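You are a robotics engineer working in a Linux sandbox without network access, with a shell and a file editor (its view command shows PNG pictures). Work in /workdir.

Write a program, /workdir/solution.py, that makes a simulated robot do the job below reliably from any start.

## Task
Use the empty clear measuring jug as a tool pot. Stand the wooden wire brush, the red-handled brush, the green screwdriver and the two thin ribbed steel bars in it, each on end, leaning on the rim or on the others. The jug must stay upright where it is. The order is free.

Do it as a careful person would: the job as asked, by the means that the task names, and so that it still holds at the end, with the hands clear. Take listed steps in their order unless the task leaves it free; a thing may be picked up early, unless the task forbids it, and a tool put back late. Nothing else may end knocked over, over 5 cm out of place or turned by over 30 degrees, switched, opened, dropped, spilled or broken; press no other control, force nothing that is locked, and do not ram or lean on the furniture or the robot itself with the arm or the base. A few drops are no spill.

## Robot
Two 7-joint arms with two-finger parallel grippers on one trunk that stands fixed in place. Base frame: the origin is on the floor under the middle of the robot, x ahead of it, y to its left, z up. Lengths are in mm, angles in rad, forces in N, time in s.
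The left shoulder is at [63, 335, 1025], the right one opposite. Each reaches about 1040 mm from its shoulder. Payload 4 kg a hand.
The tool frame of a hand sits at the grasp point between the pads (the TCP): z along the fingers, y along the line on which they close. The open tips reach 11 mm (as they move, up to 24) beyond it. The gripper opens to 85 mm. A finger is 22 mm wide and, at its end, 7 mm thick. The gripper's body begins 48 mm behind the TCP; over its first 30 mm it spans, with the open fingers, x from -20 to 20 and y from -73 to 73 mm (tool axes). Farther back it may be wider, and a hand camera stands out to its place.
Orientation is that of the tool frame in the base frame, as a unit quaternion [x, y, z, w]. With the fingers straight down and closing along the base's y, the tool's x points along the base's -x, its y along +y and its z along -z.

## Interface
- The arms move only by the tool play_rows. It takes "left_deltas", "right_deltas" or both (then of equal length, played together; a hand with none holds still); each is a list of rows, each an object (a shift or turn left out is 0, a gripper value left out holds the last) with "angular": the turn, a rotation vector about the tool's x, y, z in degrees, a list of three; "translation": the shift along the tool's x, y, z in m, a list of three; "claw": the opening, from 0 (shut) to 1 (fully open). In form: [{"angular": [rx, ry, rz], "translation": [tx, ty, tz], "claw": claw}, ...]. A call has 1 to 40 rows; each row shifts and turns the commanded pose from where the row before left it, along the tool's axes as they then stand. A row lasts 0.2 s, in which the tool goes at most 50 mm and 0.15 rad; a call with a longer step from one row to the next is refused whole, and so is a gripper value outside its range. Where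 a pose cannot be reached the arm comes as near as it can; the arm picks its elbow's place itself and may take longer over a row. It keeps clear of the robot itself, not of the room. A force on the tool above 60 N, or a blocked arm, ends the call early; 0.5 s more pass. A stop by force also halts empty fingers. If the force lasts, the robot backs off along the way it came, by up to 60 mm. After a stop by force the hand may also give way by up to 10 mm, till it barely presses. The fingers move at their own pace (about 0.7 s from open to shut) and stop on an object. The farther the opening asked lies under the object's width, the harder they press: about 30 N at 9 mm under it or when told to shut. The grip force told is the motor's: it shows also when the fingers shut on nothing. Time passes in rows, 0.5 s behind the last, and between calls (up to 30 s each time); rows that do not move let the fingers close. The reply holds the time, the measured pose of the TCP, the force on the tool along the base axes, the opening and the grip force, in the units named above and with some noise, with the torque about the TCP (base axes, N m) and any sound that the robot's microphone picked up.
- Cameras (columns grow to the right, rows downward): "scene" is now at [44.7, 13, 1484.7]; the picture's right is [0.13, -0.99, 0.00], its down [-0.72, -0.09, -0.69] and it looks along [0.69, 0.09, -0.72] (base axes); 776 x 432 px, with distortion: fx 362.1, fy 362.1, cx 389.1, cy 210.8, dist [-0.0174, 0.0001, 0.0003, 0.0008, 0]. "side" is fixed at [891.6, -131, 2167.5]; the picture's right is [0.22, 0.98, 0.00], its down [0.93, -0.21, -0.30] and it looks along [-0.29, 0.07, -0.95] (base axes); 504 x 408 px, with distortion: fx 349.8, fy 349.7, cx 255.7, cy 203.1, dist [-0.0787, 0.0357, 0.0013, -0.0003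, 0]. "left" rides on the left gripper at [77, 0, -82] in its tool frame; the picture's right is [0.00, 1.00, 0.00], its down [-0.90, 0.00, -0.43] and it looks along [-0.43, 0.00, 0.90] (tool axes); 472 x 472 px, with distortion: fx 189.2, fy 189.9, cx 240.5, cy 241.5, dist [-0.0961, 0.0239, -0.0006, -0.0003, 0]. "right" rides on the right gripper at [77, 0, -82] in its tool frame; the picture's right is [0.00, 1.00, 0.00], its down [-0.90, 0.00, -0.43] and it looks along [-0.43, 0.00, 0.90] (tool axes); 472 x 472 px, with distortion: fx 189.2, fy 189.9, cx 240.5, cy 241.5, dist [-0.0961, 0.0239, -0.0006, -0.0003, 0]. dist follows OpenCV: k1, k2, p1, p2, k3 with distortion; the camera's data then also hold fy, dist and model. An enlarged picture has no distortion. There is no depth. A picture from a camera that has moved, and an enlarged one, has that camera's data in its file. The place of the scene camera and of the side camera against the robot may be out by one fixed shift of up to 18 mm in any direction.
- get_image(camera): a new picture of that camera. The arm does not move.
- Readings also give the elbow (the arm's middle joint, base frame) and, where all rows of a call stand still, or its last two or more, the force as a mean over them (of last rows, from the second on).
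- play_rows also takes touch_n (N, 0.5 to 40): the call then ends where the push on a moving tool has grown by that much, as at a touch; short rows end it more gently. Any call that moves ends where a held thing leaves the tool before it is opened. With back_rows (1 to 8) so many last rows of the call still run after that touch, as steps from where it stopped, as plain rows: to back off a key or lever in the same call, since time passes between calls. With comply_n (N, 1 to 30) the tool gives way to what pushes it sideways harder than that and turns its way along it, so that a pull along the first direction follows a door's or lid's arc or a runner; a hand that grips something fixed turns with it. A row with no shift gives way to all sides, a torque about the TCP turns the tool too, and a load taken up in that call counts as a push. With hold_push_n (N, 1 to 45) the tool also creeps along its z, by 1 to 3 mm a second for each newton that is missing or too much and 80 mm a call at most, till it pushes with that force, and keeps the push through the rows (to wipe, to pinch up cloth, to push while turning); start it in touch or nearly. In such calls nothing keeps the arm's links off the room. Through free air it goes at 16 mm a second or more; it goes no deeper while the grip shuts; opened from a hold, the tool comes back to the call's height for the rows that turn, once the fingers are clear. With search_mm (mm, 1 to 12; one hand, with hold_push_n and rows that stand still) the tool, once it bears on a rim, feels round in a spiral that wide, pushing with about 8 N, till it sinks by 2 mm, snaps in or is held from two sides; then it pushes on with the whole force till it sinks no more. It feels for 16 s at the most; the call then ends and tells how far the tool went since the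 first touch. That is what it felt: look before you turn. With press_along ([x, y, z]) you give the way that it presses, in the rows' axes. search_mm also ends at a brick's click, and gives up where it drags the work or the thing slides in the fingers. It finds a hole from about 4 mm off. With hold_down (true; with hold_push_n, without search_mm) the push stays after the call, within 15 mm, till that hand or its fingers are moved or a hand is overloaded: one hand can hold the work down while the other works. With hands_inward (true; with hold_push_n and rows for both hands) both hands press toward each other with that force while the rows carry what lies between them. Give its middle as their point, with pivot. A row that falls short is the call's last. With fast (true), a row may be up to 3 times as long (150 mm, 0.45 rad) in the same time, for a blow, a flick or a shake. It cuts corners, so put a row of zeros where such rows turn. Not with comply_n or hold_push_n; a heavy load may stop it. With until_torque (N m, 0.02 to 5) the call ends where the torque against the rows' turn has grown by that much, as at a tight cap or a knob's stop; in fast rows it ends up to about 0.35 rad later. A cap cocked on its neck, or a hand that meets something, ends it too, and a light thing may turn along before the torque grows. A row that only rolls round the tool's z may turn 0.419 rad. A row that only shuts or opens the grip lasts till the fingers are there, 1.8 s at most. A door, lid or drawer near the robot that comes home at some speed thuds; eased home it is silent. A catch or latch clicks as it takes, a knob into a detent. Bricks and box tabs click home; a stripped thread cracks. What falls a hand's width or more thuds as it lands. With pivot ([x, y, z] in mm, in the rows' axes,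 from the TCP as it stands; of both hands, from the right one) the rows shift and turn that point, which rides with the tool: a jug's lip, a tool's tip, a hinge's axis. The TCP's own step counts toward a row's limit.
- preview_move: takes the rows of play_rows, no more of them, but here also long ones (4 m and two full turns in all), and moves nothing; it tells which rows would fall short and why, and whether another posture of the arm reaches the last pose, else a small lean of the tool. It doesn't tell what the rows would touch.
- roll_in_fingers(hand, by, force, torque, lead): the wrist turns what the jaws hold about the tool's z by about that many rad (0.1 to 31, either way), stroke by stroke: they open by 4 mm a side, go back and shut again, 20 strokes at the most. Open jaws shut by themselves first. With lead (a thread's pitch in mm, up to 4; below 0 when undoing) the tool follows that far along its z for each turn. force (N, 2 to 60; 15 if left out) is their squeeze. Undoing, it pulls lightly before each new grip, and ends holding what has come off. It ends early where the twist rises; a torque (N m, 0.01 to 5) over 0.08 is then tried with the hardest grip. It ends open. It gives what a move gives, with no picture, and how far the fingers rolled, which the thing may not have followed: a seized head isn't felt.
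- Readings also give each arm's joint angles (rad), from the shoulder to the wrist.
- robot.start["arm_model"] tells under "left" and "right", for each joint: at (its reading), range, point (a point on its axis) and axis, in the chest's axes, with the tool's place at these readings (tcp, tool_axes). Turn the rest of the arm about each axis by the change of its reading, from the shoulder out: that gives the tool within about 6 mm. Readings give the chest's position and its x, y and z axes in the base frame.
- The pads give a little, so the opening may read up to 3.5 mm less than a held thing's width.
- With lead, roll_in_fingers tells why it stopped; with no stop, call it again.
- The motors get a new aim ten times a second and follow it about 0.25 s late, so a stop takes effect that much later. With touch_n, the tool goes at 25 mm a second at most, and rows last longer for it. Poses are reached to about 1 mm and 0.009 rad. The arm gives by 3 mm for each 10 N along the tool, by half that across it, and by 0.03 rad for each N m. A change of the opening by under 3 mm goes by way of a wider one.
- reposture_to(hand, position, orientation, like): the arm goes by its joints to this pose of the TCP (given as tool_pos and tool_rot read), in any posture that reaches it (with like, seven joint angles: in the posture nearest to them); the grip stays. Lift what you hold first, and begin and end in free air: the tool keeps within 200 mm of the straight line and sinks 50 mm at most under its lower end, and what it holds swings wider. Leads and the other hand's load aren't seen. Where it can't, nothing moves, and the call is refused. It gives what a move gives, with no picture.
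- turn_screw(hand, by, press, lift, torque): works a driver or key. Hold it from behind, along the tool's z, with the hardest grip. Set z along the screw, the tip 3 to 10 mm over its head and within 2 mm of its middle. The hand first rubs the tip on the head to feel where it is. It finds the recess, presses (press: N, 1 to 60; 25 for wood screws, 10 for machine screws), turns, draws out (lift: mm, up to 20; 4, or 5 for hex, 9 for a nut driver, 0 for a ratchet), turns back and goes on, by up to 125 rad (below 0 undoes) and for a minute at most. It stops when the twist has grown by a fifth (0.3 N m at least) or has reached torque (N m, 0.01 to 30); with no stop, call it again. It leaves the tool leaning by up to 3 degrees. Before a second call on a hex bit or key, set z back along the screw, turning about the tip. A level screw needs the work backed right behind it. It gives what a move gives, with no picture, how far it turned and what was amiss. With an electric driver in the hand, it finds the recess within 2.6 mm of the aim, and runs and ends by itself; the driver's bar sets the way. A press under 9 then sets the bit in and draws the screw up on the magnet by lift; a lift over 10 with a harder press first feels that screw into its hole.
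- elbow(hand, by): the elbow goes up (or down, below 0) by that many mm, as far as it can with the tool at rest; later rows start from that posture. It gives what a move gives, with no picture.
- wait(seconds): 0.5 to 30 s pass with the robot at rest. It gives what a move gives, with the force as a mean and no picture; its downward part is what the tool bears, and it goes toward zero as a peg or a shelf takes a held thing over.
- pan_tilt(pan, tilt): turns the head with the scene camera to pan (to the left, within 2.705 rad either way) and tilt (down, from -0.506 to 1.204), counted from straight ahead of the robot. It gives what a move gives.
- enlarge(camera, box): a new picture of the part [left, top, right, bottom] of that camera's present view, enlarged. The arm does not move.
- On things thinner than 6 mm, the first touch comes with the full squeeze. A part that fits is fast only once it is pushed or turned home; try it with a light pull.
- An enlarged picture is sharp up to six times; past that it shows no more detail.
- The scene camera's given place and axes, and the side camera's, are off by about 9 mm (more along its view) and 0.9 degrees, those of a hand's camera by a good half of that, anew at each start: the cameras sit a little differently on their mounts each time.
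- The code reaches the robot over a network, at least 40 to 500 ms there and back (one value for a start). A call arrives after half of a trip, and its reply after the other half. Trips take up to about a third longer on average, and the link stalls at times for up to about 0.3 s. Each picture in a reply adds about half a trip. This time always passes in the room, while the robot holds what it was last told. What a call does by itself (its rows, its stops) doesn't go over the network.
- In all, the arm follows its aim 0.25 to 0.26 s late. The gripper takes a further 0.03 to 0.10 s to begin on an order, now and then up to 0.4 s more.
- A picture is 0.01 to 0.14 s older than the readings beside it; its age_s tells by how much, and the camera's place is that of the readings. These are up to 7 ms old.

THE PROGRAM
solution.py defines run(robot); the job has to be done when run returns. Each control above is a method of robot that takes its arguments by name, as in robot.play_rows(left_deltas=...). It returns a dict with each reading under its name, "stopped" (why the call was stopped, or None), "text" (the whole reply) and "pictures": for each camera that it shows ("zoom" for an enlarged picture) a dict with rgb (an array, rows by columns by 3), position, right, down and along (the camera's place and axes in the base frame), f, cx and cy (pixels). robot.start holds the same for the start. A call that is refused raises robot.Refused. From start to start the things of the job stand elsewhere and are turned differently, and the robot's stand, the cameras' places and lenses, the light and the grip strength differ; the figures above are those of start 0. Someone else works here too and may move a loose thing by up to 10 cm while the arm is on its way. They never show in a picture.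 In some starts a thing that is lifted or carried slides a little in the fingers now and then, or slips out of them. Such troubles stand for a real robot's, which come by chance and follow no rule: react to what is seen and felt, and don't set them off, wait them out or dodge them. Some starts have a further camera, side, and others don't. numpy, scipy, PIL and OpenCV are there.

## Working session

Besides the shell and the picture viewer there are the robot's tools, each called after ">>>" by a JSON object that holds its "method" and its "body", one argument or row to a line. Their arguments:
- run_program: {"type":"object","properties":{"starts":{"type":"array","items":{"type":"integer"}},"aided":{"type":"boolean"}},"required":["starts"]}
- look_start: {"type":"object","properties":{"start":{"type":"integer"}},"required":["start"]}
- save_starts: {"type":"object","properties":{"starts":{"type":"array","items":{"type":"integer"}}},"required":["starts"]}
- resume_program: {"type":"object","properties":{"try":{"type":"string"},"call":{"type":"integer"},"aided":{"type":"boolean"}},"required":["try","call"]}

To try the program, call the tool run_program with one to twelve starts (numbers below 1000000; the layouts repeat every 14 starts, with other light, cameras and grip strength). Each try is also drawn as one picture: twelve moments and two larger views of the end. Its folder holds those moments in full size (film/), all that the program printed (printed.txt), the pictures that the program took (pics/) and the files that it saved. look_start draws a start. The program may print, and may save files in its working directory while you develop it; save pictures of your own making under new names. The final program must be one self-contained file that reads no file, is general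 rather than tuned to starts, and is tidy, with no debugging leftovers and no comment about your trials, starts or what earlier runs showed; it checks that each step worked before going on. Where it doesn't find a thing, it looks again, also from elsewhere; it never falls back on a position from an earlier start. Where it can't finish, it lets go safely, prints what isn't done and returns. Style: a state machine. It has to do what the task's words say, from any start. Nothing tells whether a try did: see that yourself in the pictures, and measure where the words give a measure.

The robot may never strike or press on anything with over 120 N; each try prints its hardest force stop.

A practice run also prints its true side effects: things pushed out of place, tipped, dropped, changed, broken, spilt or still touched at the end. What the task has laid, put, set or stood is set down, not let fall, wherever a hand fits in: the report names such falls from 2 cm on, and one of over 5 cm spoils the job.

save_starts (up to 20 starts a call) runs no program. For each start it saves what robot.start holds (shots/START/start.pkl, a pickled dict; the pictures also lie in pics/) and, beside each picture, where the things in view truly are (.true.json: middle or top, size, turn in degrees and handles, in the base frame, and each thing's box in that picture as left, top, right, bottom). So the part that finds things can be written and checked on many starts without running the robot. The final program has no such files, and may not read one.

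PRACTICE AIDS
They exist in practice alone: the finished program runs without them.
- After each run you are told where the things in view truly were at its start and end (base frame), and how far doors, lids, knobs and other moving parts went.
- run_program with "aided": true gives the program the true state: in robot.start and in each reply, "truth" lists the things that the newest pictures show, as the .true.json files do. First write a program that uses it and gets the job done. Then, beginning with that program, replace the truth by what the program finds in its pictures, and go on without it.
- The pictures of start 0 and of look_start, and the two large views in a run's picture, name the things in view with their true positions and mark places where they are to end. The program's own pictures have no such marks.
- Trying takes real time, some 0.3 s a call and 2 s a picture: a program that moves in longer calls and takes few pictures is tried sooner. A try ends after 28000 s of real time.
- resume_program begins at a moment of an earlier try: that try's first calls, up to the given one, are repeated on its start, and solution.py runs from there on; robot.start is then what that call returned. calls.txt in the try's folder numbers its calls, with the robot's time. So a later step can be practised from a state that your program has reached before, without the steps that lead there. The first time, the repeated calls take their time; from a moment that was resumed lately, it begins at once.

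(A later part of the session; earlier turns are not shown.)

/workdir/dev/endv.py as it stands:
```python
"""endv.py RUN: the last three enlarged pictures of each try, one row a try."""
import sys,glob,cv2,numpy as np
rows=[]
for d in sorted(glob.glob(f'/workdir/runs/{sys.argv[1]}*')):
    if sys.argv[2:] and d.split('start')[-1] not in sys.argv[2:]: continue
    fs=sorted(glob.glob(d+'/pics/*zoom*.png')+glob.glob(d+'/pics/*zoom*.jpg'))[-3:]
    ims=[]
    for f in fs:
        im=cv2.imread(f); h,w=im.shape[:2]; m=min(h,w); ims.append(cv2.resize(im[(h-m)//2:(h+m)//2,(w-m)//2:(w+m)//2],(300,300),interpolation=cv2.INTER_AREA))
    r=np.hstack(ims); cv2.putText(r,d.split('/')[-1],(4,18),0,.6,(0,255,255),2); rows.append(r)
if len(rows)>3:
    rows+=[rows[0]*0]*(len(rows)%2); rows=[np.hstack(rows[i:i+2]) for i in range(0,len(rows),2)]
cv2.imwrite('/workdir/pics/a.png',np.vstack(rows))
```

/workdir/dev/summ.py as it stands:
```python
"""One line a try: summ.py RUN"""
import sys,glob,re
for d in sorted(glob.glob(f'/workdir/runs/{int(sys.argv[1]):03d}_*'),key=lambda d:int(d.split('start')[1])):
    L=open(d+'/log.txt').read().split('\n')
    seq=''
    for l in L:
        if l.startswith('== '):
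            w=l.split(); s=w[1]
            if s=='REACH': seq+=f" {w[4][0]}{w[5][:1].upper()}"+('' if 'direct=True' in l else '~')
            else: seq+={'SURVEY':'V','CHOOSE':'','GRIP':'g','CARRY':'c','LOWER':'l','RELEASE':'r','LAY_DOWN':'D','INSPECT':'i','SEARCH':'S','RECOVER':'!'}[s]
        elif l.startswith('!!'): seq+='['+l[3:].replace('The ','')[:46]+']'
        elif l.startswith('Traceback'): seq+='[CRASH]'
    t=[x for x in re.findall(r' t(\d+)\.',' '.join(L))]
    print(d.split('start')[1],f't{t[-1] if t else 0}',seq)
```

View /workdir/pics/a.png

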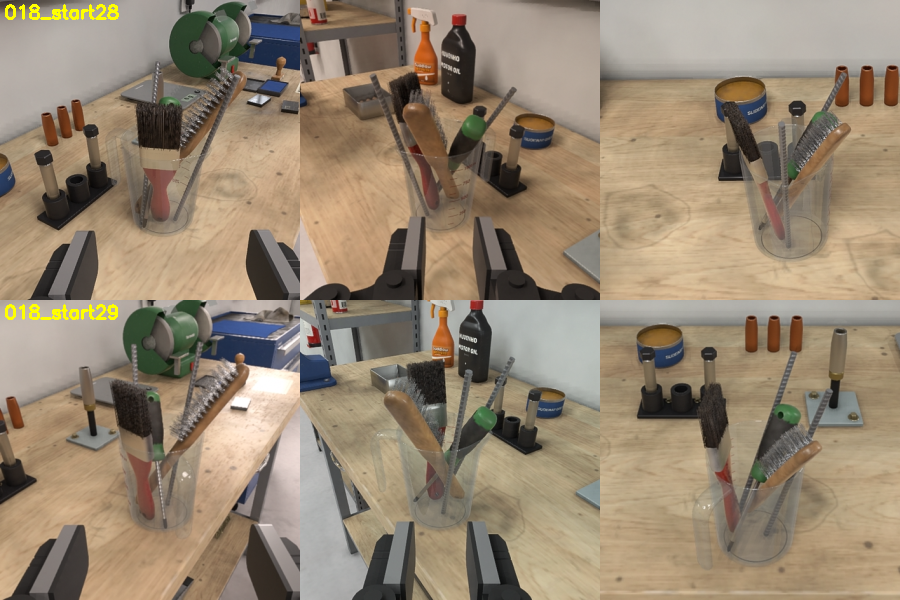

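```bash
cd /workdir/dev; cp sol.py sol018.py; cp /tmp/sol_wrap.py ../solution.py; cat ../solution.py; df -h /workdir | tail -1; du -sh ../runs
```

```text
import sys; sys.path.insert(0,'/workdir/dev')
from dbg import run
/dev/vda        252G  4.7G   77G   6% /
2.6G	../runs
```

>>> {"method": "run_program", "body": {
  "starts": [30,31,32,33,34,35,36,39],
  "aided": true
}}

```text
start 30: the program ran to its end; ended at 737 s after 316 calls; force stops 0; side effects: none; picture: runs/019_start30/film.png
truly, at the start (base frame, mm): wire brush middle [589.0, -485.0, 920.0], turned -79.0 degrees; measuring jug middle [713.0, 125.0, 972.0], turned 170.0 degrees; grease brush middle [681.0, 442.0, 908.0], turned -62.0 degrees; cross screwdriver middle [710.0, 276.0, 915.0], turned 165.0 degrees; ribbed cross bar middle [754.0, -309.0, 904.0], turned 121.0 degrees; ribbed cross bar middle [677.0, -109.0, 904.0], turned 175.0 degrees
truly, at the end (base frame, mm): wire brush middle [729.0, 92.0, 1034.0], turned -70.0 degrees; measuring jug middle [714.0, 129.0, 972.0], turned 165.0 degrees; grease brush middle [715.0, 160.0, 1013.0], turned 109.0 degrees; cross screwdriver middle [750.0, 110.0, 1003.0], turned 136.0 degrees; ribbed cross bar middle [678.0, 133.0, 1028.0], turned 168.0 degrees; ribbed cross bar middle [701.0, 121.0, 1009.0], turned -159.0 degrees; spattered gas nozzle middle [898.0, -140.0, 1022.0], turned 0.0 degrees; rebar offcut middle [785.0, 560.0, 912.0], turned -93.0 degrees; rebar offcut middle [807.0, 560.0, 912.0], turned -91.0 degrees; offcut tin middle [818.0, 560.0, 925.0], turned -90.0 degrees; rebar offcut middle [829.0, 560.0, 912.0], turned -89.0 degrees; vice jaw middle [558.0, 760.0, 970.0], slid to -0.0 (shut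 0.0, open 80.0); rebar offcut middle [851.0, 560.0, 912.0], turned -87.0 degrees; left workbench drawer middle [745.0, 404.0, 778.0], slid to 0.0 (shut 0.0, open 415.0); vice screw bar middle [483.0, 760.0, 946.0], turned to -0.0 degrees (shut 0.0, open 200.0); bending pin middle [898.0, 70.0, 965.0], turned 0.0 degrees
truly, parts that move: left workbench drawer slides from 0 (shut) to 415 (open) mm: 0 at the start, 0 to 0 on the way, 0 at the end; vice jaw slides from 0 (shut) to 80 (open) mm: -0 at the start, -0 to -0 on the way, -0 at the end; vice screw bar turns from 0 (shut) to 200 (open) degrees: -0 at the start, -0 to -0 on the way, -0 at the end; parts scale tare button slides from 0 (shut) to 2 (open) mm: -0 at the start, -0 to -0 on the way, -0 at the end; right workbench drawer slides from 0 (shut) to 415 (open) mm: 0 at the start, 0 to 0 on the way, 0 at the end; bench grinder switch turns from -7 (shut) to 7 (open) degrees: -7 at the start, -7 to -7 on the way, -7 at the end; bench grinder wheels turns from 0 (shut) to 180 (open) degrees: 0 at the start, 0 to 0 on the way, 0 at the end
The green screwdriver couldn't be gripped there.
A move was cut short: the elbow left its way
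All five tools stand in the jug.

start 31: the program ran to its end; ended at 563 s after 263 calls; force stops 0; side effects: none; picture: runs/019_start31/film.png
truly, at the start (base frame, mm): wire brush middle [669.0, -465.0, 920.0], turned -178.0 degrees; measuring jug middle [696.0, 44.0, 972.0], turned 35.0 degrees; grease brush middle [694.0, 316.0, 908.0], turned 84.0 degrees; cross screwdriver middle [813.0, 310.0, 915.0], turned 93.0 degrees; ribbed cross bar middle [721.0, -390.0, 904.0], turned -177.0 degrees; ribbed cross bar middle [668.0, -114.0, 904.0], turned -163.0 degrees
truly, at the end (base frame, mm): wire brush middle [661.0, 7.0, 1034.0], turned -120.0 degrees; measuring jug middle [696.0, 45.0, 972.0], turned 36.0 degrees; grease brush middle [672.0, 73.0, 1013.0], turned 97.0 degrees; cross screwdriver middle [709.0, 49.0, 1004.0], turned 166.0 degrees; ribbed cross bar middle [661.0, 52.0, 1009.0], turned 153.0 degrees; ribbed cross bar middle [701.0, -8.0, 1026.0], turned -69.0 degrees; spattered gas nozzle middle [898.0, -190.0, 1022.0], turned 0.0 degrees; rebar offcut middle [785.0, 510.0, 912.0], turned -93.0 degrees; steel test coupon middle [678.0, -550.0, 905.0], turned -80.0 degrees; rebar offcut middle [807.0, 510.0, 912.0], turned -91.0 degrees; offcut tin middle [818.0, 510.0, 925.0], turned -90.0 degrees; left workbench drawer middle [745.0, 354.0, 778.0], slid to 0.0 (shut 0.0, open 415.0); vice jaw middle [558.0, 710.0, 970.0], slid to -0.0 (shut 0.0, open 80.0); rebar offcut middle [829.0, 510.0, 912.0], turned -89.0 degrees
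truly, parts that move: left workbench drawer slides from 0 (shut) to 415 (open) mm: 0 at the start, 0 to 0 on the way, 0 at the end; vice jaw slides from 0 (shut) to 80 (open) mm: -0 at the start, -0 to -0 on the way, -0 at the end; vice screw bar turns from 0 (shut) to 200 (open) degrees: -0 at the start, -0 to -0 on the way, -0 at the end; right workbench drawer slides from 0 (shut) to 415 (open) mm: 0 at the start, 0 to 0 on the way, 0 at the end; anti-spatter spray bottle trigger turns from 0 (shut) to 20 (open) degrees: -0 at the start, -0 to -0 on the way, -0 at the end; bench grinder switch turns from -7 (shut) to 7 (open) degrees: -7 at the start, -7 to -7 on the way, -7 at the end; parts scale tare button slides from 0 (shut) to 2 (open) mm: -0 at the start, -0 to -0 on the way, -0 at the end; bench grinder wheels turns from 0 (shut) to 180 (open) degrees: 0 at the start, 0 to 0 on the way, 0 at the end
The red-handled brush couldn't be gripped there.
All five tools stand in the jug.

start 32: the program ran to its end; ended at 574 s after 268 calls; force stops 0; side effects: none; picture: runs/019_start32/film.png
truly, at the start (base frame, mm): wire brush middle [651.0, -405.0, 920.0], turned 165.0 degrees; measuring jug middle [785.0, -27.0, 972.0], turned -101.0 degrees; grease brush middle [682.0, 349.0, 908.0], turned -23.0 degrees; cross screwdriver middle [605.0, 8.0, 915.0], turned -101.0 degrees; ribbed cross bar middle [638.0, -271.0, 904.0], turned 170.0 degrees; ribbed cross bar middle [680.0, 3.0, 904.0], turned -94.0 degrees
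truly, at the end (base frame, mm): wire brush middle [769.0, -44.0, 1037.0], turned -123.0 degrees; measuring jug middle [785.0, -27.0, 972.0], turned -101.0 degrees; grease brush middle [760.0, 10.0, 1012.0], turned 145.0 degrees; cross screwdriver middle [808.0, -31.0, 1004.0], turned 135.0 degrees; ribbed cross bar middle [761.0, -19.0, 1009.0], turned 15.0 degrees; ribbed cross bar middle [798.0, 36.0, 1019.0], turned -86.0 degrees; spattered gas nozzle middle [898.0, -190.0, 1022.0], turned 0.0 degrees; bending pin middle [898.0, 120.0, 965.0], turned 0.0 degrees; steel test coupon middle [678.0, -550.0, 905.0], turned -80.0 degrees; rebar offcut middle [785.0, 510.0, 912.0], turned -93.0 degrees; steel test coupon middle [768.0, -550.0, 905.0], turned -97.0 degrees; rebar offcut middle [807.0, 510.0, 912.0], turned -91.0 degrees; offcut tin middle [818.0, 510.0, 925.0], turned -90.0 degrees; left workbench drawer middle [745.0, 354.0, 778.0], slid to 0.0 (shut 0.0, open 415.0); rebar offcut middle [829.0, 510.0, 912.0], turned -89.0 degrees; bending pin middle [898.0, 20.0, 965.0], turned 0.0 degrees
truly, parts that move: left workbench drawer slides from 0 (shut) to 415 (open) mm: 0 at the start, 0 to 0 on the way, 0 at the end; vice jaw slides from 0 (shut) to 80 (open) mm: -0 at the start, -0 to -0 on the way, -0 at the end; vice screw bar turns from 0 (shut) to 200 (open) degrees: -0 at the start, -0 to -0 on the way, -0 at the end; right workbench drawer slides from 0 (shut) to 415 (open) mm: 0 at the start, 0 to 0 on the way, 0 at the end; parts scale tare button slides from 0 (shut) to 2 (open) mm: -0 at the start, -0 to -0 on the way, -0 at the end
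All five tools stand in the jug.

start 33: the program ran to its end; ended at 938 s after 491 calls; force stops 0; side effects: none; picture: runs/019_start33/film.png
truly, at the start (base frame, mm): wire brush middle [665.0, -380.0, 920.0], turned -2.0 degrees; measuring jug middle [663.0, 1.0, 972.0], turned 124.0 degrees; grease brush middle [584.0, 255.0, 908.0], turned 94.0 degrees; cross screwdriver middle [821.0, 279.0, 915.0], turned 137.0 degrees; ribbed cross bar middle [738.0, -168.0, 904.0], turned 168.0 degrees; ribbed cross bar middle [700.0, -120.0, 904.0], turned 0.0 degrees
truly, at the end (base frame, mm): wire brush middle [652.0, -33.0, 1028.0], turned -141.0 degrees; measuring jug middle [659.0, 0.0, 972.0], turned 128.0 degrees; grease brush middle [656.0, 1.0, 1008.0], turned -154.0 degrees; cross screwdriver middle [675.0, -14.0, 992.0], turned 132.0 degrees; ribbed cross bar middle [671.0, -55.0, 1021.0], turned -84.0 degrees; ribbed cross bar middle [621.0, 2.0, 1028.0], turned -13.0 degrees; steel test coupon middle [678.0, -500.0, 905.0], turned -80.0 degrees; steel test coupon middle [768.0, -500.0, 905.0], turned -97.0 degrees; spattered gas nozzle middle [898.0, -140.0, 1022.0], turned 0.0 degrees; bending pin middle [898.0, 170.0, 965.0], turned 0.0 degrees
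truly, parts that move: left workbench drawer slides from 0 (shut) to 415 (open) mm: 0 at the start, 0 to 0 on the way, 0 at the end; vice jaw slides from 0 (shut) to 80 (open) mm: -0 at the start, -0 to -0 on the way, -0 at the end; vice screw bar turns from 0 (shut) to 200 (open) degrees: -0 at the start, -0 to -0 on the way, -0 at the end; parts scale tare button slides from 0 (shut) to 2 (open) mm: -0 at the start, -0 to -0 on the way, -0 at the end; right workbench drawer slides from 0 (shut) to 415 (open) mm: 0 at the start, 0 to 0 on the way, 0 at the end; bench grinder switch turns from -7 (shut) to 7 (open) degrees: -7 at the start, -7 to -7 on the way, -7 at the end; bench grinder wheels turns from 0 (shut) to 180 (open) degrees: 0 at the start, 0 to 0 on the way, 0 at the end
The steel bar couldn't be gripped there.
The steel bar couldn't be gripped there.
The steel bar didn't reach the jug's floor.
A move was cut short: the elbow left its way
A move was cut short: the elbow left its way
All five tools stand in the jug.

start 34: the program ran to its end; ended at 513 s after 269 calls; force stops 0; side effects: none; picture: runs/019_start34/film.png
truly, at the start (base frame, mm): wire brush middle [652.0, -175.0, 920.0], turned 176.0 degrees; measuring jug middle [729.0, 6.0, 972.0], turned -4.0 degrees; grease brush middle [717.0, 319.0, 908.0], turned -18.0 degrees; cross screwdriver middle [553.0, 224.0, 915.0], turned 80.0 degrees; ribbed cross bar middle [625.0, -370.0, 904.0], turned 153.0 degrees; ribbed cross bar middle [650.0, -120.0, 904.0], turned 0.0 degrees
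truly, at the end (base frame, mm): wire brush middle [694.0, -19.0, 1033.0], turned -125.0 degrees; measuring jug middle [728.0, 6.0, 972.0], turned -5.0 degrees; grease brush middle [692.0, 40.0, 1013.0], turned 141.0 degrees; cross screwdriver middle [741.0, 1.0, 1005.0], turned 150.0 degrees; ribbed cross bar middle [654.0, 13.0, 1027.0], turned 156.0 degrees; ribbed cross bar middle [725.0, -36.0, 1024.0], turned 108.0 degrees; steel test coupon middle [628.0, -500.0, 905.0], turned -80.0 degrees; spattered gas nozzle middle [848.0, -140.0, 1022.0], turned 0.0 degrees; bending pin middle [848.0, 170.0, 965.0], turned 0.0 degrees; steel test coupon middle [718.0, -500.0, 905.0], turned -97.0 degrees; bending pin middle [848.0, 70.0, 965.0], turned 0.0 degrees; rebar offcut middle [735.0, 560.0, 912.0], turned -93.0 degrees; left workbench drawer middle [695.0, 404.0, 778.0], slid to 0.0 (shut 0.0, open 415.0); rebar offcut middle [757.0, 560.0, 912.0], turned -91.0 degrees; right workbench drawer middle [695.0, -404.0, 778.0], slid to 0.0 (shut 0.0, open 415.0); offcut tin middle [768.0, 560.0, 925.0], turned -90.0 degrees
truly, parts that move: left workbench drawer slides from 0 (shut) to 415 (open) mm: 0 at the start, 0 to 0 on the way, 0 at the end; vice jaw slides from 0 (shut) to 80 (open) mm: -0 at the start, -0 to -0 on the way, -0 at the end; vice screw bar turns from 0 (shut) to 200 (open) degrees: -0 at the start, -0 to -0 on the way, -0 at the end; parts scale tare button slides from 0 (shut) to 2 (open) mm: -0 at the start, -0 to -0 on the way, -0 at the end; right workbench drawer slides from 0 (shut) to 415 (open) mm: 0 at the start, 0 to 0 on the way, 0 at the end; bench grinder wheels turns from 0 (shut) to 180 (open) degrees: 0 at the start, 0 to 0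 on the way, 0 at the end
All five tools stand in the jug.

start 35: the program ran to its end; ended at 526 s after 256 calls; force stops 0; side effects: none; picture: runs/019_start35/film.png
truly, at the start (base frame, mm): wire brush middle [722.0, -362.0, 920.0], turned 166.0 degrees; measuring jug middle [694.0, 84.0, 972.0], turned 95.0 degrees; grease brush middle [651.0, 369.0, 908.0], turned 77.0 degrees; cross screwdriver middle [869.0, 280.0, 915.0], turned 52.0 degrees; ribbed cross bar middle [672.0, -232.0, 904.0], turned 10.0 degrees; ribbed cross bar middle [641.0, -107.0, 904.0], turned 14.0 degrees
truly, at the end (base frame, mm): wire brush middle [683.0, 48.0, 1027.0], turned -130.0 degrees; measuring jug middle [694.0, 84.0, 972.0], turned 95.0 degrees; grease brush middle [685.0, 107.0, 1013.0], turned 114.0 degrees; cross screwdriver middle [715.0, 63.0, 996.0], turned 94.0 degrees; ribbed cross bar middle [648.0, 76.0, 1027.0], turned 3.0 degrees; ribbed cross bar middle [701.0, 25.0, 1014.0], turned 87.0 degrees; rebar offcut middle [785.0, 510.0, 912.0], turned -93.0 degrees; spattered gas nozzle middle [898.0, -190.0, 1022.0], turned 0.0 degrees; rebar offcut middle [807.0, 510.0, 912.0], turned -91.0 degrees; offcut tin middle [818.0, 510.0, 925.0], turned -90.0 degrees; vice jaw middle [558.0, 710.0, 970.0], slid to -0.0 (shut 0.0, open 80.0); rebar offcut middle [829.0, 510.0, 912.0], turned -89.0 degrees; vice screw bar middle [483.0, 710.0, 946.0], turned to -0.0 degrees (shut 0.0, open 200.0); left workbench drawer middle [745.0, 354.0, 778.0], slid to 0.0 (shut 0.0, open 415.0); rebar offcut middle [851.0, 510.0, 912.0], turned -87.0 degrees
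truly, parts that move: left workbench drawer slides from 0 (shut) to 415 (open) mm: 0 at the start, 0 to 0 on the way, 0 at the end; vice jaw slides from 0 (shut) to 80 (open) mm: -0 at the start, -0 to -0 on the way, -0 at the end; vice screw bar turns from 0 (shut) to 200 (open) degrees: -0 at the start, -0 to -0 on the way, -0 at the end; right workbench drawer slides from 0 (shut) to 415 (open) mm: 0 at the start, 0 to 0 on the way, 0 at the end; parts scale tare button slides from 0 (shut) to 2 (open) mm: -0 at the start, -0 to -0 on the way, -0 at the end; bench grinder wheels turns from 0 (shut) to 180 (open) degrees: 0 at the start, 0 to 0 on the way, 0 at the end; bench grinder switch turns from -7 (shut) to 7 (open) degrees: -7 at the start, -7 to -7 on the way, -7 at the end
All five tools stand in the jug.

start 36: the program ran to its end; ended at 541 s after 270 calls; force stops 0; side effects: none; picture: runs/019_start36/film.png
truly, at the start (base frame, mm): wire brush middle [750.0, -414.0, 920.0], turned 171.0 degrees; measuring jug middle [744.0, -7.0, 972.0], turned 81.0 degrees; grease brush middle [842.0, 309.0, 908.0], turned 169.0 degrees; cross screwdriver middle [703.0, 151.0, 915.0], turned -13.0 degrees; ribbed cross bar middle [832.0, -258.0, 904.0], turned 170.0 degrees; ribbed cross bar middle [656.0, -147.0, 904.0], turned -172.0 degrees
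truly, at the end (base frame, mm): wire brush middle [733.0, -45.0, 1024.0], turned -131.0 degrees; measuring jug middle [745.0, -8.0, 972.0], turned 79.0 degrees; grease brush middle [722.0, 11.0, 1013.0], turned 122.0 degrees; cross screwdriver middle [760.0, -22.0, 996.0], turned 107.0 degrees; ribbed cross bar middle [710.0, -17.0, 1011.0], turned 138.0 degrees; ribbed cross bar middle [741.0, -66.0, 1017.0], turned -92.0 degrees; spattered gas nozzle middle [898.0, -190.0, 1022.0], turned 0.0 degrees; steel test coupon middle [678.0, -550.0, 905.0], turned -80.0 degrees; bending pin middle [898.0, 120.0, 965.0], turned 0.0 degrees; steel test coupon middle [768.0, -550.0, 905.0], turned -97.0 degrees; rebar offcut middle [785.0, 510.0, 912.0], turned -93.0 degrees; rebar offcut middle [807.0, 510.0, 912.0], turned -91.0 degrees; left workbench drawer middle [745.0, 354.0, 778.0], slid to 0.0 (shut 0.0, open 415.0); offcut tin middle [818.0, 510.0, 925.0], turned -90.0 degrees; rebar offcut middle [829.0, 510.0, 912.0], turned -89.0 degrees; bending pin middle [898.0, 20.0, 965.0], turned 0.0 degrees
truly, parts that move: left workbench drawer slides from 0 (shut) to 415 (open) mm: 0 at the start, 0 to 0 on the way, 0 at the end; vice jaw slides from 0 (shut) to 80 (open) mm: -0 at the start, -0 to -0 on the way, -0 at the end; vice screw bar turns from 0 (shut) to 200 (open) degrees: -0 at the start, -0 to -0 on the way, -0 at the end; right workbench drawer slides from 0 (shut) to 415 (open) mm: 0 at the start, 0 to 0 on the way, 0 at the end; parts scale tare button slides from 0 (shut) to 2 (open) mm: -0 at the start, -0 to -0 on the way, -0 at the end
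All five tools stand in the jug.

start 39: the program ran to its end; ended at 821 s after 398 calls; force stops 0; side effects: none; picture: runs/019_start39/film.png
truly, at the start (base frame, mm): wire brush middle [736.0, -381.0, 920.0], turned 169.0 degrees; measuring jug middle [680.0, 149.0, 972.0], turned 146.0 degrees; grease brush middle [706.0, 553.0, 908.0], turned -101.0 degrees; cross screwdriver middle [837.0, 354.0, 915.0], turned 156.0 degrees; ribbed cross bar middle [728.0, -235.0, 904.0], turned 14.0 degrees; ribbed cross bar middle [729.0, 14.0, 904.0], turned -4.0 degrees
truly, at the end (base frame, mm): wire brush middle [685.0, 117.0, 1025.0], turned -123.0 degrees; measuring jug middle [680.0, 148.0, 972.0], turned 144.0 degrees; grease brush middle [673.0, 175.0, 1013.0], turned 145.0 degrees; cross screwdriver middle [721.0, 142.0, 995.0], turned 108.0 degrees; ribbed cross bar middle [644.0, 131.0, 1026.0], turned 31.0 degrees; ribbed cross bar middle [645.0, 148.0, 1026.0], turned 8.0 degrees; rebar offcut middle [785.0, 560.0, 912.0], turned -93.0 degrees; vice jaw middle [558.0, 760.0, 970.0], slid to -0.0 (shut 0.0, open 80.0); spattered gas nozzle middle [898.0, -140.0, 1022.0], turned 0.0 degrees; rebar offcut middle [807.0, 560.0, 912.0], turned -91.0 degrees; vice screw bar middle [483.0, 760.0, 946.0], turned to -0.0 degrees (shut 0.0, open 200.0); offcut tin middle [818.0, 560.0, 925.0], turned -90.0 degrees; rebar offcut middle [829.0, 560.0, 912.0], turned -89.0 degrees; rebar offcut middle [851.0, 560.0, 912.0], turned -87.0 degrees; left workbench drawer middle [745.0, 404.0, 778.0], slid to 0.0 (shut 0.0, open 415.0)
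truly, parts that move: left workbench drawer slides from 0 (shut) to 415 (open) mm: 0 at the start, 0 to 0 on the way, 0 at the end; vice jaw slides from 0 (shut) to 80 (open) mm: -0 at the start, -0 to -0 on the way, -0 at the end; vice screw bar turns from 0 (shut) to 200 (open) degrees: -0 at the start, -0 to -0 on the way, -0 at the end; parts scale tare button slides from 0 (shut) to 2 (open) mm: -0 at the start, -0 to -0 on the way, -0 at the end; right workbench drawer slides from 0 (shut) to 415 (open) mm: 0 at the start, 0 to 0 on the way, 0 at the end; anti-spatter spray bottle trigger turns from 0 (shut) to 20 (open) degrees: -0 at the start, -0 to -0 on the way, -0 at the end
The green screwdriver slipped out of the fingers.
The green screwdriver slipped out of the fingers.
The green screwdriver slipped out of the fingers.
The steel bar didn't reach the jug's floor.
All five tools stand in the jug.
```

```bash
cd /workdir/dev; python summ.py 019 | sed 's/All five tools stand in the jug./OK/; s/A move was cut short: //g'; python endv.py 019; cut -c1-135 ../runs/019_start39/log.txt | grep -v '^  lying\|^  jug' | awk '/REACH.*green/{p=1} /REACH.*red/{p=0} p' | grep -v ' repo t' | head -75
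```

```text
30 t735 V lG~g[green screwdriver couldn't be gripped there.] lG~gD lGgclri lRgclri rWgclri rSgc[the elbow left its way]!clri rSgclri[OK]
31 t561 V lGgclri lRg[red-handled brush couldn't be gripped there.] lRgclri rWgclri rSgclri rSgclri[OK]
32 t572 V lGgclri lR~gD lRgclri rWgclri rSgclri lSgclri[OK]
33 t937 V rS~gD rS~g[steel bar couldn't be gripped there.] rS~g[steel bar couldn't be gripped there.] lG~gD lGgclri lRgclri rWgclri rSgclri rS~gD rSgcl[steel bar didn't reach the jug's floor.]c[the elbow left its way]!c[the elbow left its way]!clcDS rSgclri[OK]
34 t512 V lGgclri lR~gD lRgclri rWgclri rSgclri rSgclri[OK]
35 t525 V lGgclri lRgclri rWgclri rSgclri rSgclri[OK]
36 t540 V lGgclri lRgclri rWgclri rS~gD rSgclri rSgclri[OK]
39 t820 V lS~gD lG~g[green screwdriver slipped out of the fingers.]!S lG~gD rGgc[green screwdriver slipped out of the fingers.]!S rGg[green screwdriver slipped out of the fingers.]!S rGgclri lRgclri rWgclri rSgclri lSgcl[steel bar didn't reach the jug's floor.]clri[OK]
== REACH t144.2 cpu32 left green screwdriver Grasp(s=135, slant=113, roll=0, flip=1, spare=30) direct=False
   65 play1 t145.9 l p[710.7 283.3 998. ] F0.9 w59.6 q[-0.1  0.7 -0.   1.2 -0.3  1.1  0.9]
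== GRIP t151.5 cpu33
   72 play2 t153.6 l p[861.7 341.3 998.9] F0.7 w59.6 q[-0.1  1.   0.   0.4 -0.3  1.3  0.6]
   73 play16 t157.5 l p[861.6 341.  937.2] F1.1 w59.6 q[-0.1  1.  -0.   0.6 -0.3  1.1  0.6]
   74 play17 t161.5 l p[862.  341.2 922. ] F1.0 w59.6 q[-0.1  1.  -0.   0.7 -0.3  1.   0.6] STOP stopped in row 17 (left hand): the for
   75 play2 t162.6 l p[861.9 342.1 926.3] F0.8 w59.6 q[-0.1  1.  -0.   0.6 -0.3  1.1  0.6]
  straddles True green share0.66 exp0.80 fit0.87 lat-2 along-3
   77 play1 t164.3 l p[862.8 342.1 927. ] F1.0 w32.2 q[-0.1  1.  -0.   0.6 -0.3  1.1  0.6]
   78 play9 t166.9 l p[861.4 340.4 999.1] F0.9 w0.0 q[-0.1  1.  -0.   0.4 -0.2  1.3  0.6] STOP stopped in row 9 (left hand): the held t
!! The green screwdriver slipped out of the fingers.
== RECOVER t166.9 cpu33
== CHOOSE t166.9 cpu33
== SEARCH t166.9 cpu33
== CHOOSE t175.4 cpu36
== REACH t175.4 cpu37 left green screwdriver Grasp(s=135, slant=113, roll=0, flip=1, spare=30) direct=False
   88 play1 t181.9 l p[ 522.1  412.7 1152.3] F0.9 w59.7 q[-0.9  0.5 -0.   1.7 -1.2  1.7  2.2]
== GRIP t190.5 cpu37
   95 play2 t192.5 l p[ 864.5  332.9 1000.4] F0.3 w59.7 q[-0.1  1.   0.   0.5 -0.2  1.2  0.5]
   96 play16 t196.4 l p[864.  332.3 935.1] F0.6 w59.7 q[-0.1  1.  -0.   0.7 -0.2  1.   0.6]
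   97 play15 t200.3 l p[864.  333.  921.8] F1.2 w60.2 q[-0.1  1.  -0.   0.7 -0.2  1.   0.6] STOP stopped in row 15 (left hand): the for
   98 play2 t201.4 l p[863.7 334.  926.9] F0.6 w60.1 q[-0.1  1.  -0.   0.7 -0.2  1.   0.6]
  straddles True green share0.66 exp0.76 fit0.89 lat-2 along-3
   100 play1 t203.2 l p[863.8 334.  927.2] F0.9 w31.8 q[-0.1  1.  -0.   0.7 -0.2  1.   0.6]
   101 play9 t205.7 l p[863.7 333.5 996.8] F1.7 w31.5 q[-0.1  1.  -0.   0.4 -0.2  1.2  0.5]
== LAY_DOWN t205.7 cpu38
  hold green:hand foot[ 54.6 240.1  76.8] 87@-22 err[ 2.7 -1.6 -0.6] z[968.0, 1002.0] seen 58 85 69
  hold s 128->127 slant 113.2->114.3 same=False
   109 play15 t219.6 l p[665.  -93.1 936. ] F1.0 w30.7 q[ 0.5  0.9 -0.1  1.  -0.3  0.9  0.9]
   110 play25 t222.0 l p[665.9 -93.  928.6] F0.6 w30.7 q[ 0.5  0.9 -0.1  1.  -0.3  0.9  0.9] STOP stopped in row 9 (left hand): the for
   111 play1 t223.8 l p[665.9 -94.1 928.4] F0.4 w49.7 q[ 0.5  0.9 -0.1  1.  -0.3  0.9  0.9]
   112 play9 t226.3 l p[666.5 -93.2 998.4] F0.7 w49.7 q[ 0.5  0.8 -0.   0.9 -0.3  1.1  0.8]
== CHOOSE t226.3 cpu40
== REACH t234.2 cpu41 right green screwdriver Grasp(s=180, slant=75, roll=0, flip=1, spare=30) direct=True
   117 play1 t236.7 r p[ 522.3 -130.1 1151.6] F1.0 w63.1 q[-0.2  0.2 -0.   2.2 -1.7  1.2  2.4]
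== GRIP t251.1 cpu42
   124 play2 t253.1 r p[ 682.  -144.   997.9] F1.2 w63.1 q[ 0.2  1.   0.   0.5 -0.2  1.7 -1.4]
   125 play16 t257.0 r p[ 682.2 -145.5  934.6] F1.1 w63.1 q[ 0.2  0.9  0.   0.7 -0.2  1.5 -1.4]
   126 play16 t260.7 r p[ 684.  -144.2  919.7] F1.0 w63.1 q[ 0.2  1.   0.   0.7 -0.2  1.5 -1.4] STOP stopped in row 15 (right hand): th
   127 play2 t261.8 r p[ 683.  -144.9  926.3] F0.6 w63.1 q[ 0.2  1.   0.   0.7 -0.2  1.5 -1.4]
  straddles True green share0.83 exp0.60 fit0.75 lat-0 along6
   129 play1 t263.5 r p[ 683.  -145.   926.2] F0.4 w33.0 q[ 0.2  1.   0.   0.7 -0.2  1.5 -1.4]
   130 play9 t266.0 r p[ 683.4 -144.9  998.2] F1.2 w33.0 q[ 0.2  1.   0.   0.5 -0.2  1.7 -1.4]
== CARRY t266.0 cpu42
!! The green screwdriver slipped out of the fingers.
== RECOVER t268.9 cpu42
== CHOOSE t268.9 cpu42
== SEARCH t268.9 cpu42
== CHOOSE t281.8 cpu45
== REACH t281.8 cpu46 right green screwdriver Grasp(s=174, slant=75, roll=0, flip=1, spare=30) direct=True
   141 play1 t287.8 r p[ 522.6 -130.4 1152.1] F0.9 w63.8 q[-0.2  0.2  0.   2.2 -1.7  1.2  2.4]
== GRIP t302.0 cpu46
   148 play2 t304.0 r p[ 689.  -120.9  997.8] F0.7 w63.8 q[ 0.2  1.1  0.   0.3 -0.2  1.9 -1.4]
   149 play16 t307.9 r p[ 689.6 -121.1  935.8] F0.4 w63.8 q[ 0.2  1.   0.   0.5 -0.2  1.6 -1.3]
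   150 play18 t312.1 r p[ 689.3 -121.   919.5] F0.9 w63.8 q[ 0.2  1.   0.   0.6 -0.2  1.6 -1.3] STOP stopped in row 18 (right hand): th
   151 play2 t313.2 r p[ 687.7 -120.3  926.6] F0.9 w63.8 q[ 0.2  1.   0.   0.6 -0.2  1.6 -1.3]
  straddles True green share0.93 exp0.45 fit0.59 lat0 along3
   153 play1 t315.4 r p[ 687.7 -120.5  926.4] F0.8 w33.6 q[ 0.2  1.   0.   0.6 -0.2  1.6 -1.3]
   154 play9 t318.8 r p[ 690.9 -120.6  997. ] F0.8 w0.0 q[ 0.2  1.1  0.   0.2 -0.2  1.9 -1.4] STOP stopped in row 9 (right hand): the h
!! The green screwdriver slipped out of the fingers.
== RECOVER t318.8 cpu46
== CHOOSE t318.8 cpu47
== SEARCH t318.8 cpu47
== CHOOSE t333.1 cpu49
== REACH t333.1 cpu50 right green screwdriver Grasp(s=180, slant=75, roll=0, flip=1, spare=30) direct=True
   164 play1 t339.5 r p[ 522.5 -130.3 1152.1] F0.3 w63.3 q[-0.2  0.2  0.   2.2 -1.7  1.2  2.4]
== GRIP t353.6 cpu51
   171 play2 t355.6 r p[ 659.6 -158.3  998.7] F0.6 w63.3 q[ 0.2  0.9  0.   0.7 -0.2  1.6 -1.3]
   172 play16 t359.4 r p[ 659.2 -157.2  934.7] F1.2 w63.3 q[ 0.2  0.9  0.   0.9 -0.2  1.4 -1.3]
   173 play17 t363.4 r p[ 659.2 -157.3  919.8] F0.7 w63.3 q[ 0.2  0.9  0.   0.9 -0.2  1.4 -1.3] STOP stopped in row 17 (right hand): th
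   174 play2 t364.5 r p[ 659.1 -157.4  926. ] F0.9 w63.3 q[ 0.2  0.9  0.   0.9 -0.2  1.4 -1.3]
  straddles True green share0.86 exp0.46 fit0.70 lat1 along5
   176 play1 t366.2 r p[ 659.1 -157.4  925.6] F0.5 w33.4 q[ 0.2  0.9  0.   0.9 -0.2  1.4 -1.3]
   177 play9 t368.7 r p[ 659.1 -156.8  998.8] F1.4 w33.4 q[ 0.2  0.9  0.   0.7 -0.2  1.6 -1.3]
== CARRY t368.7 cpu51
```

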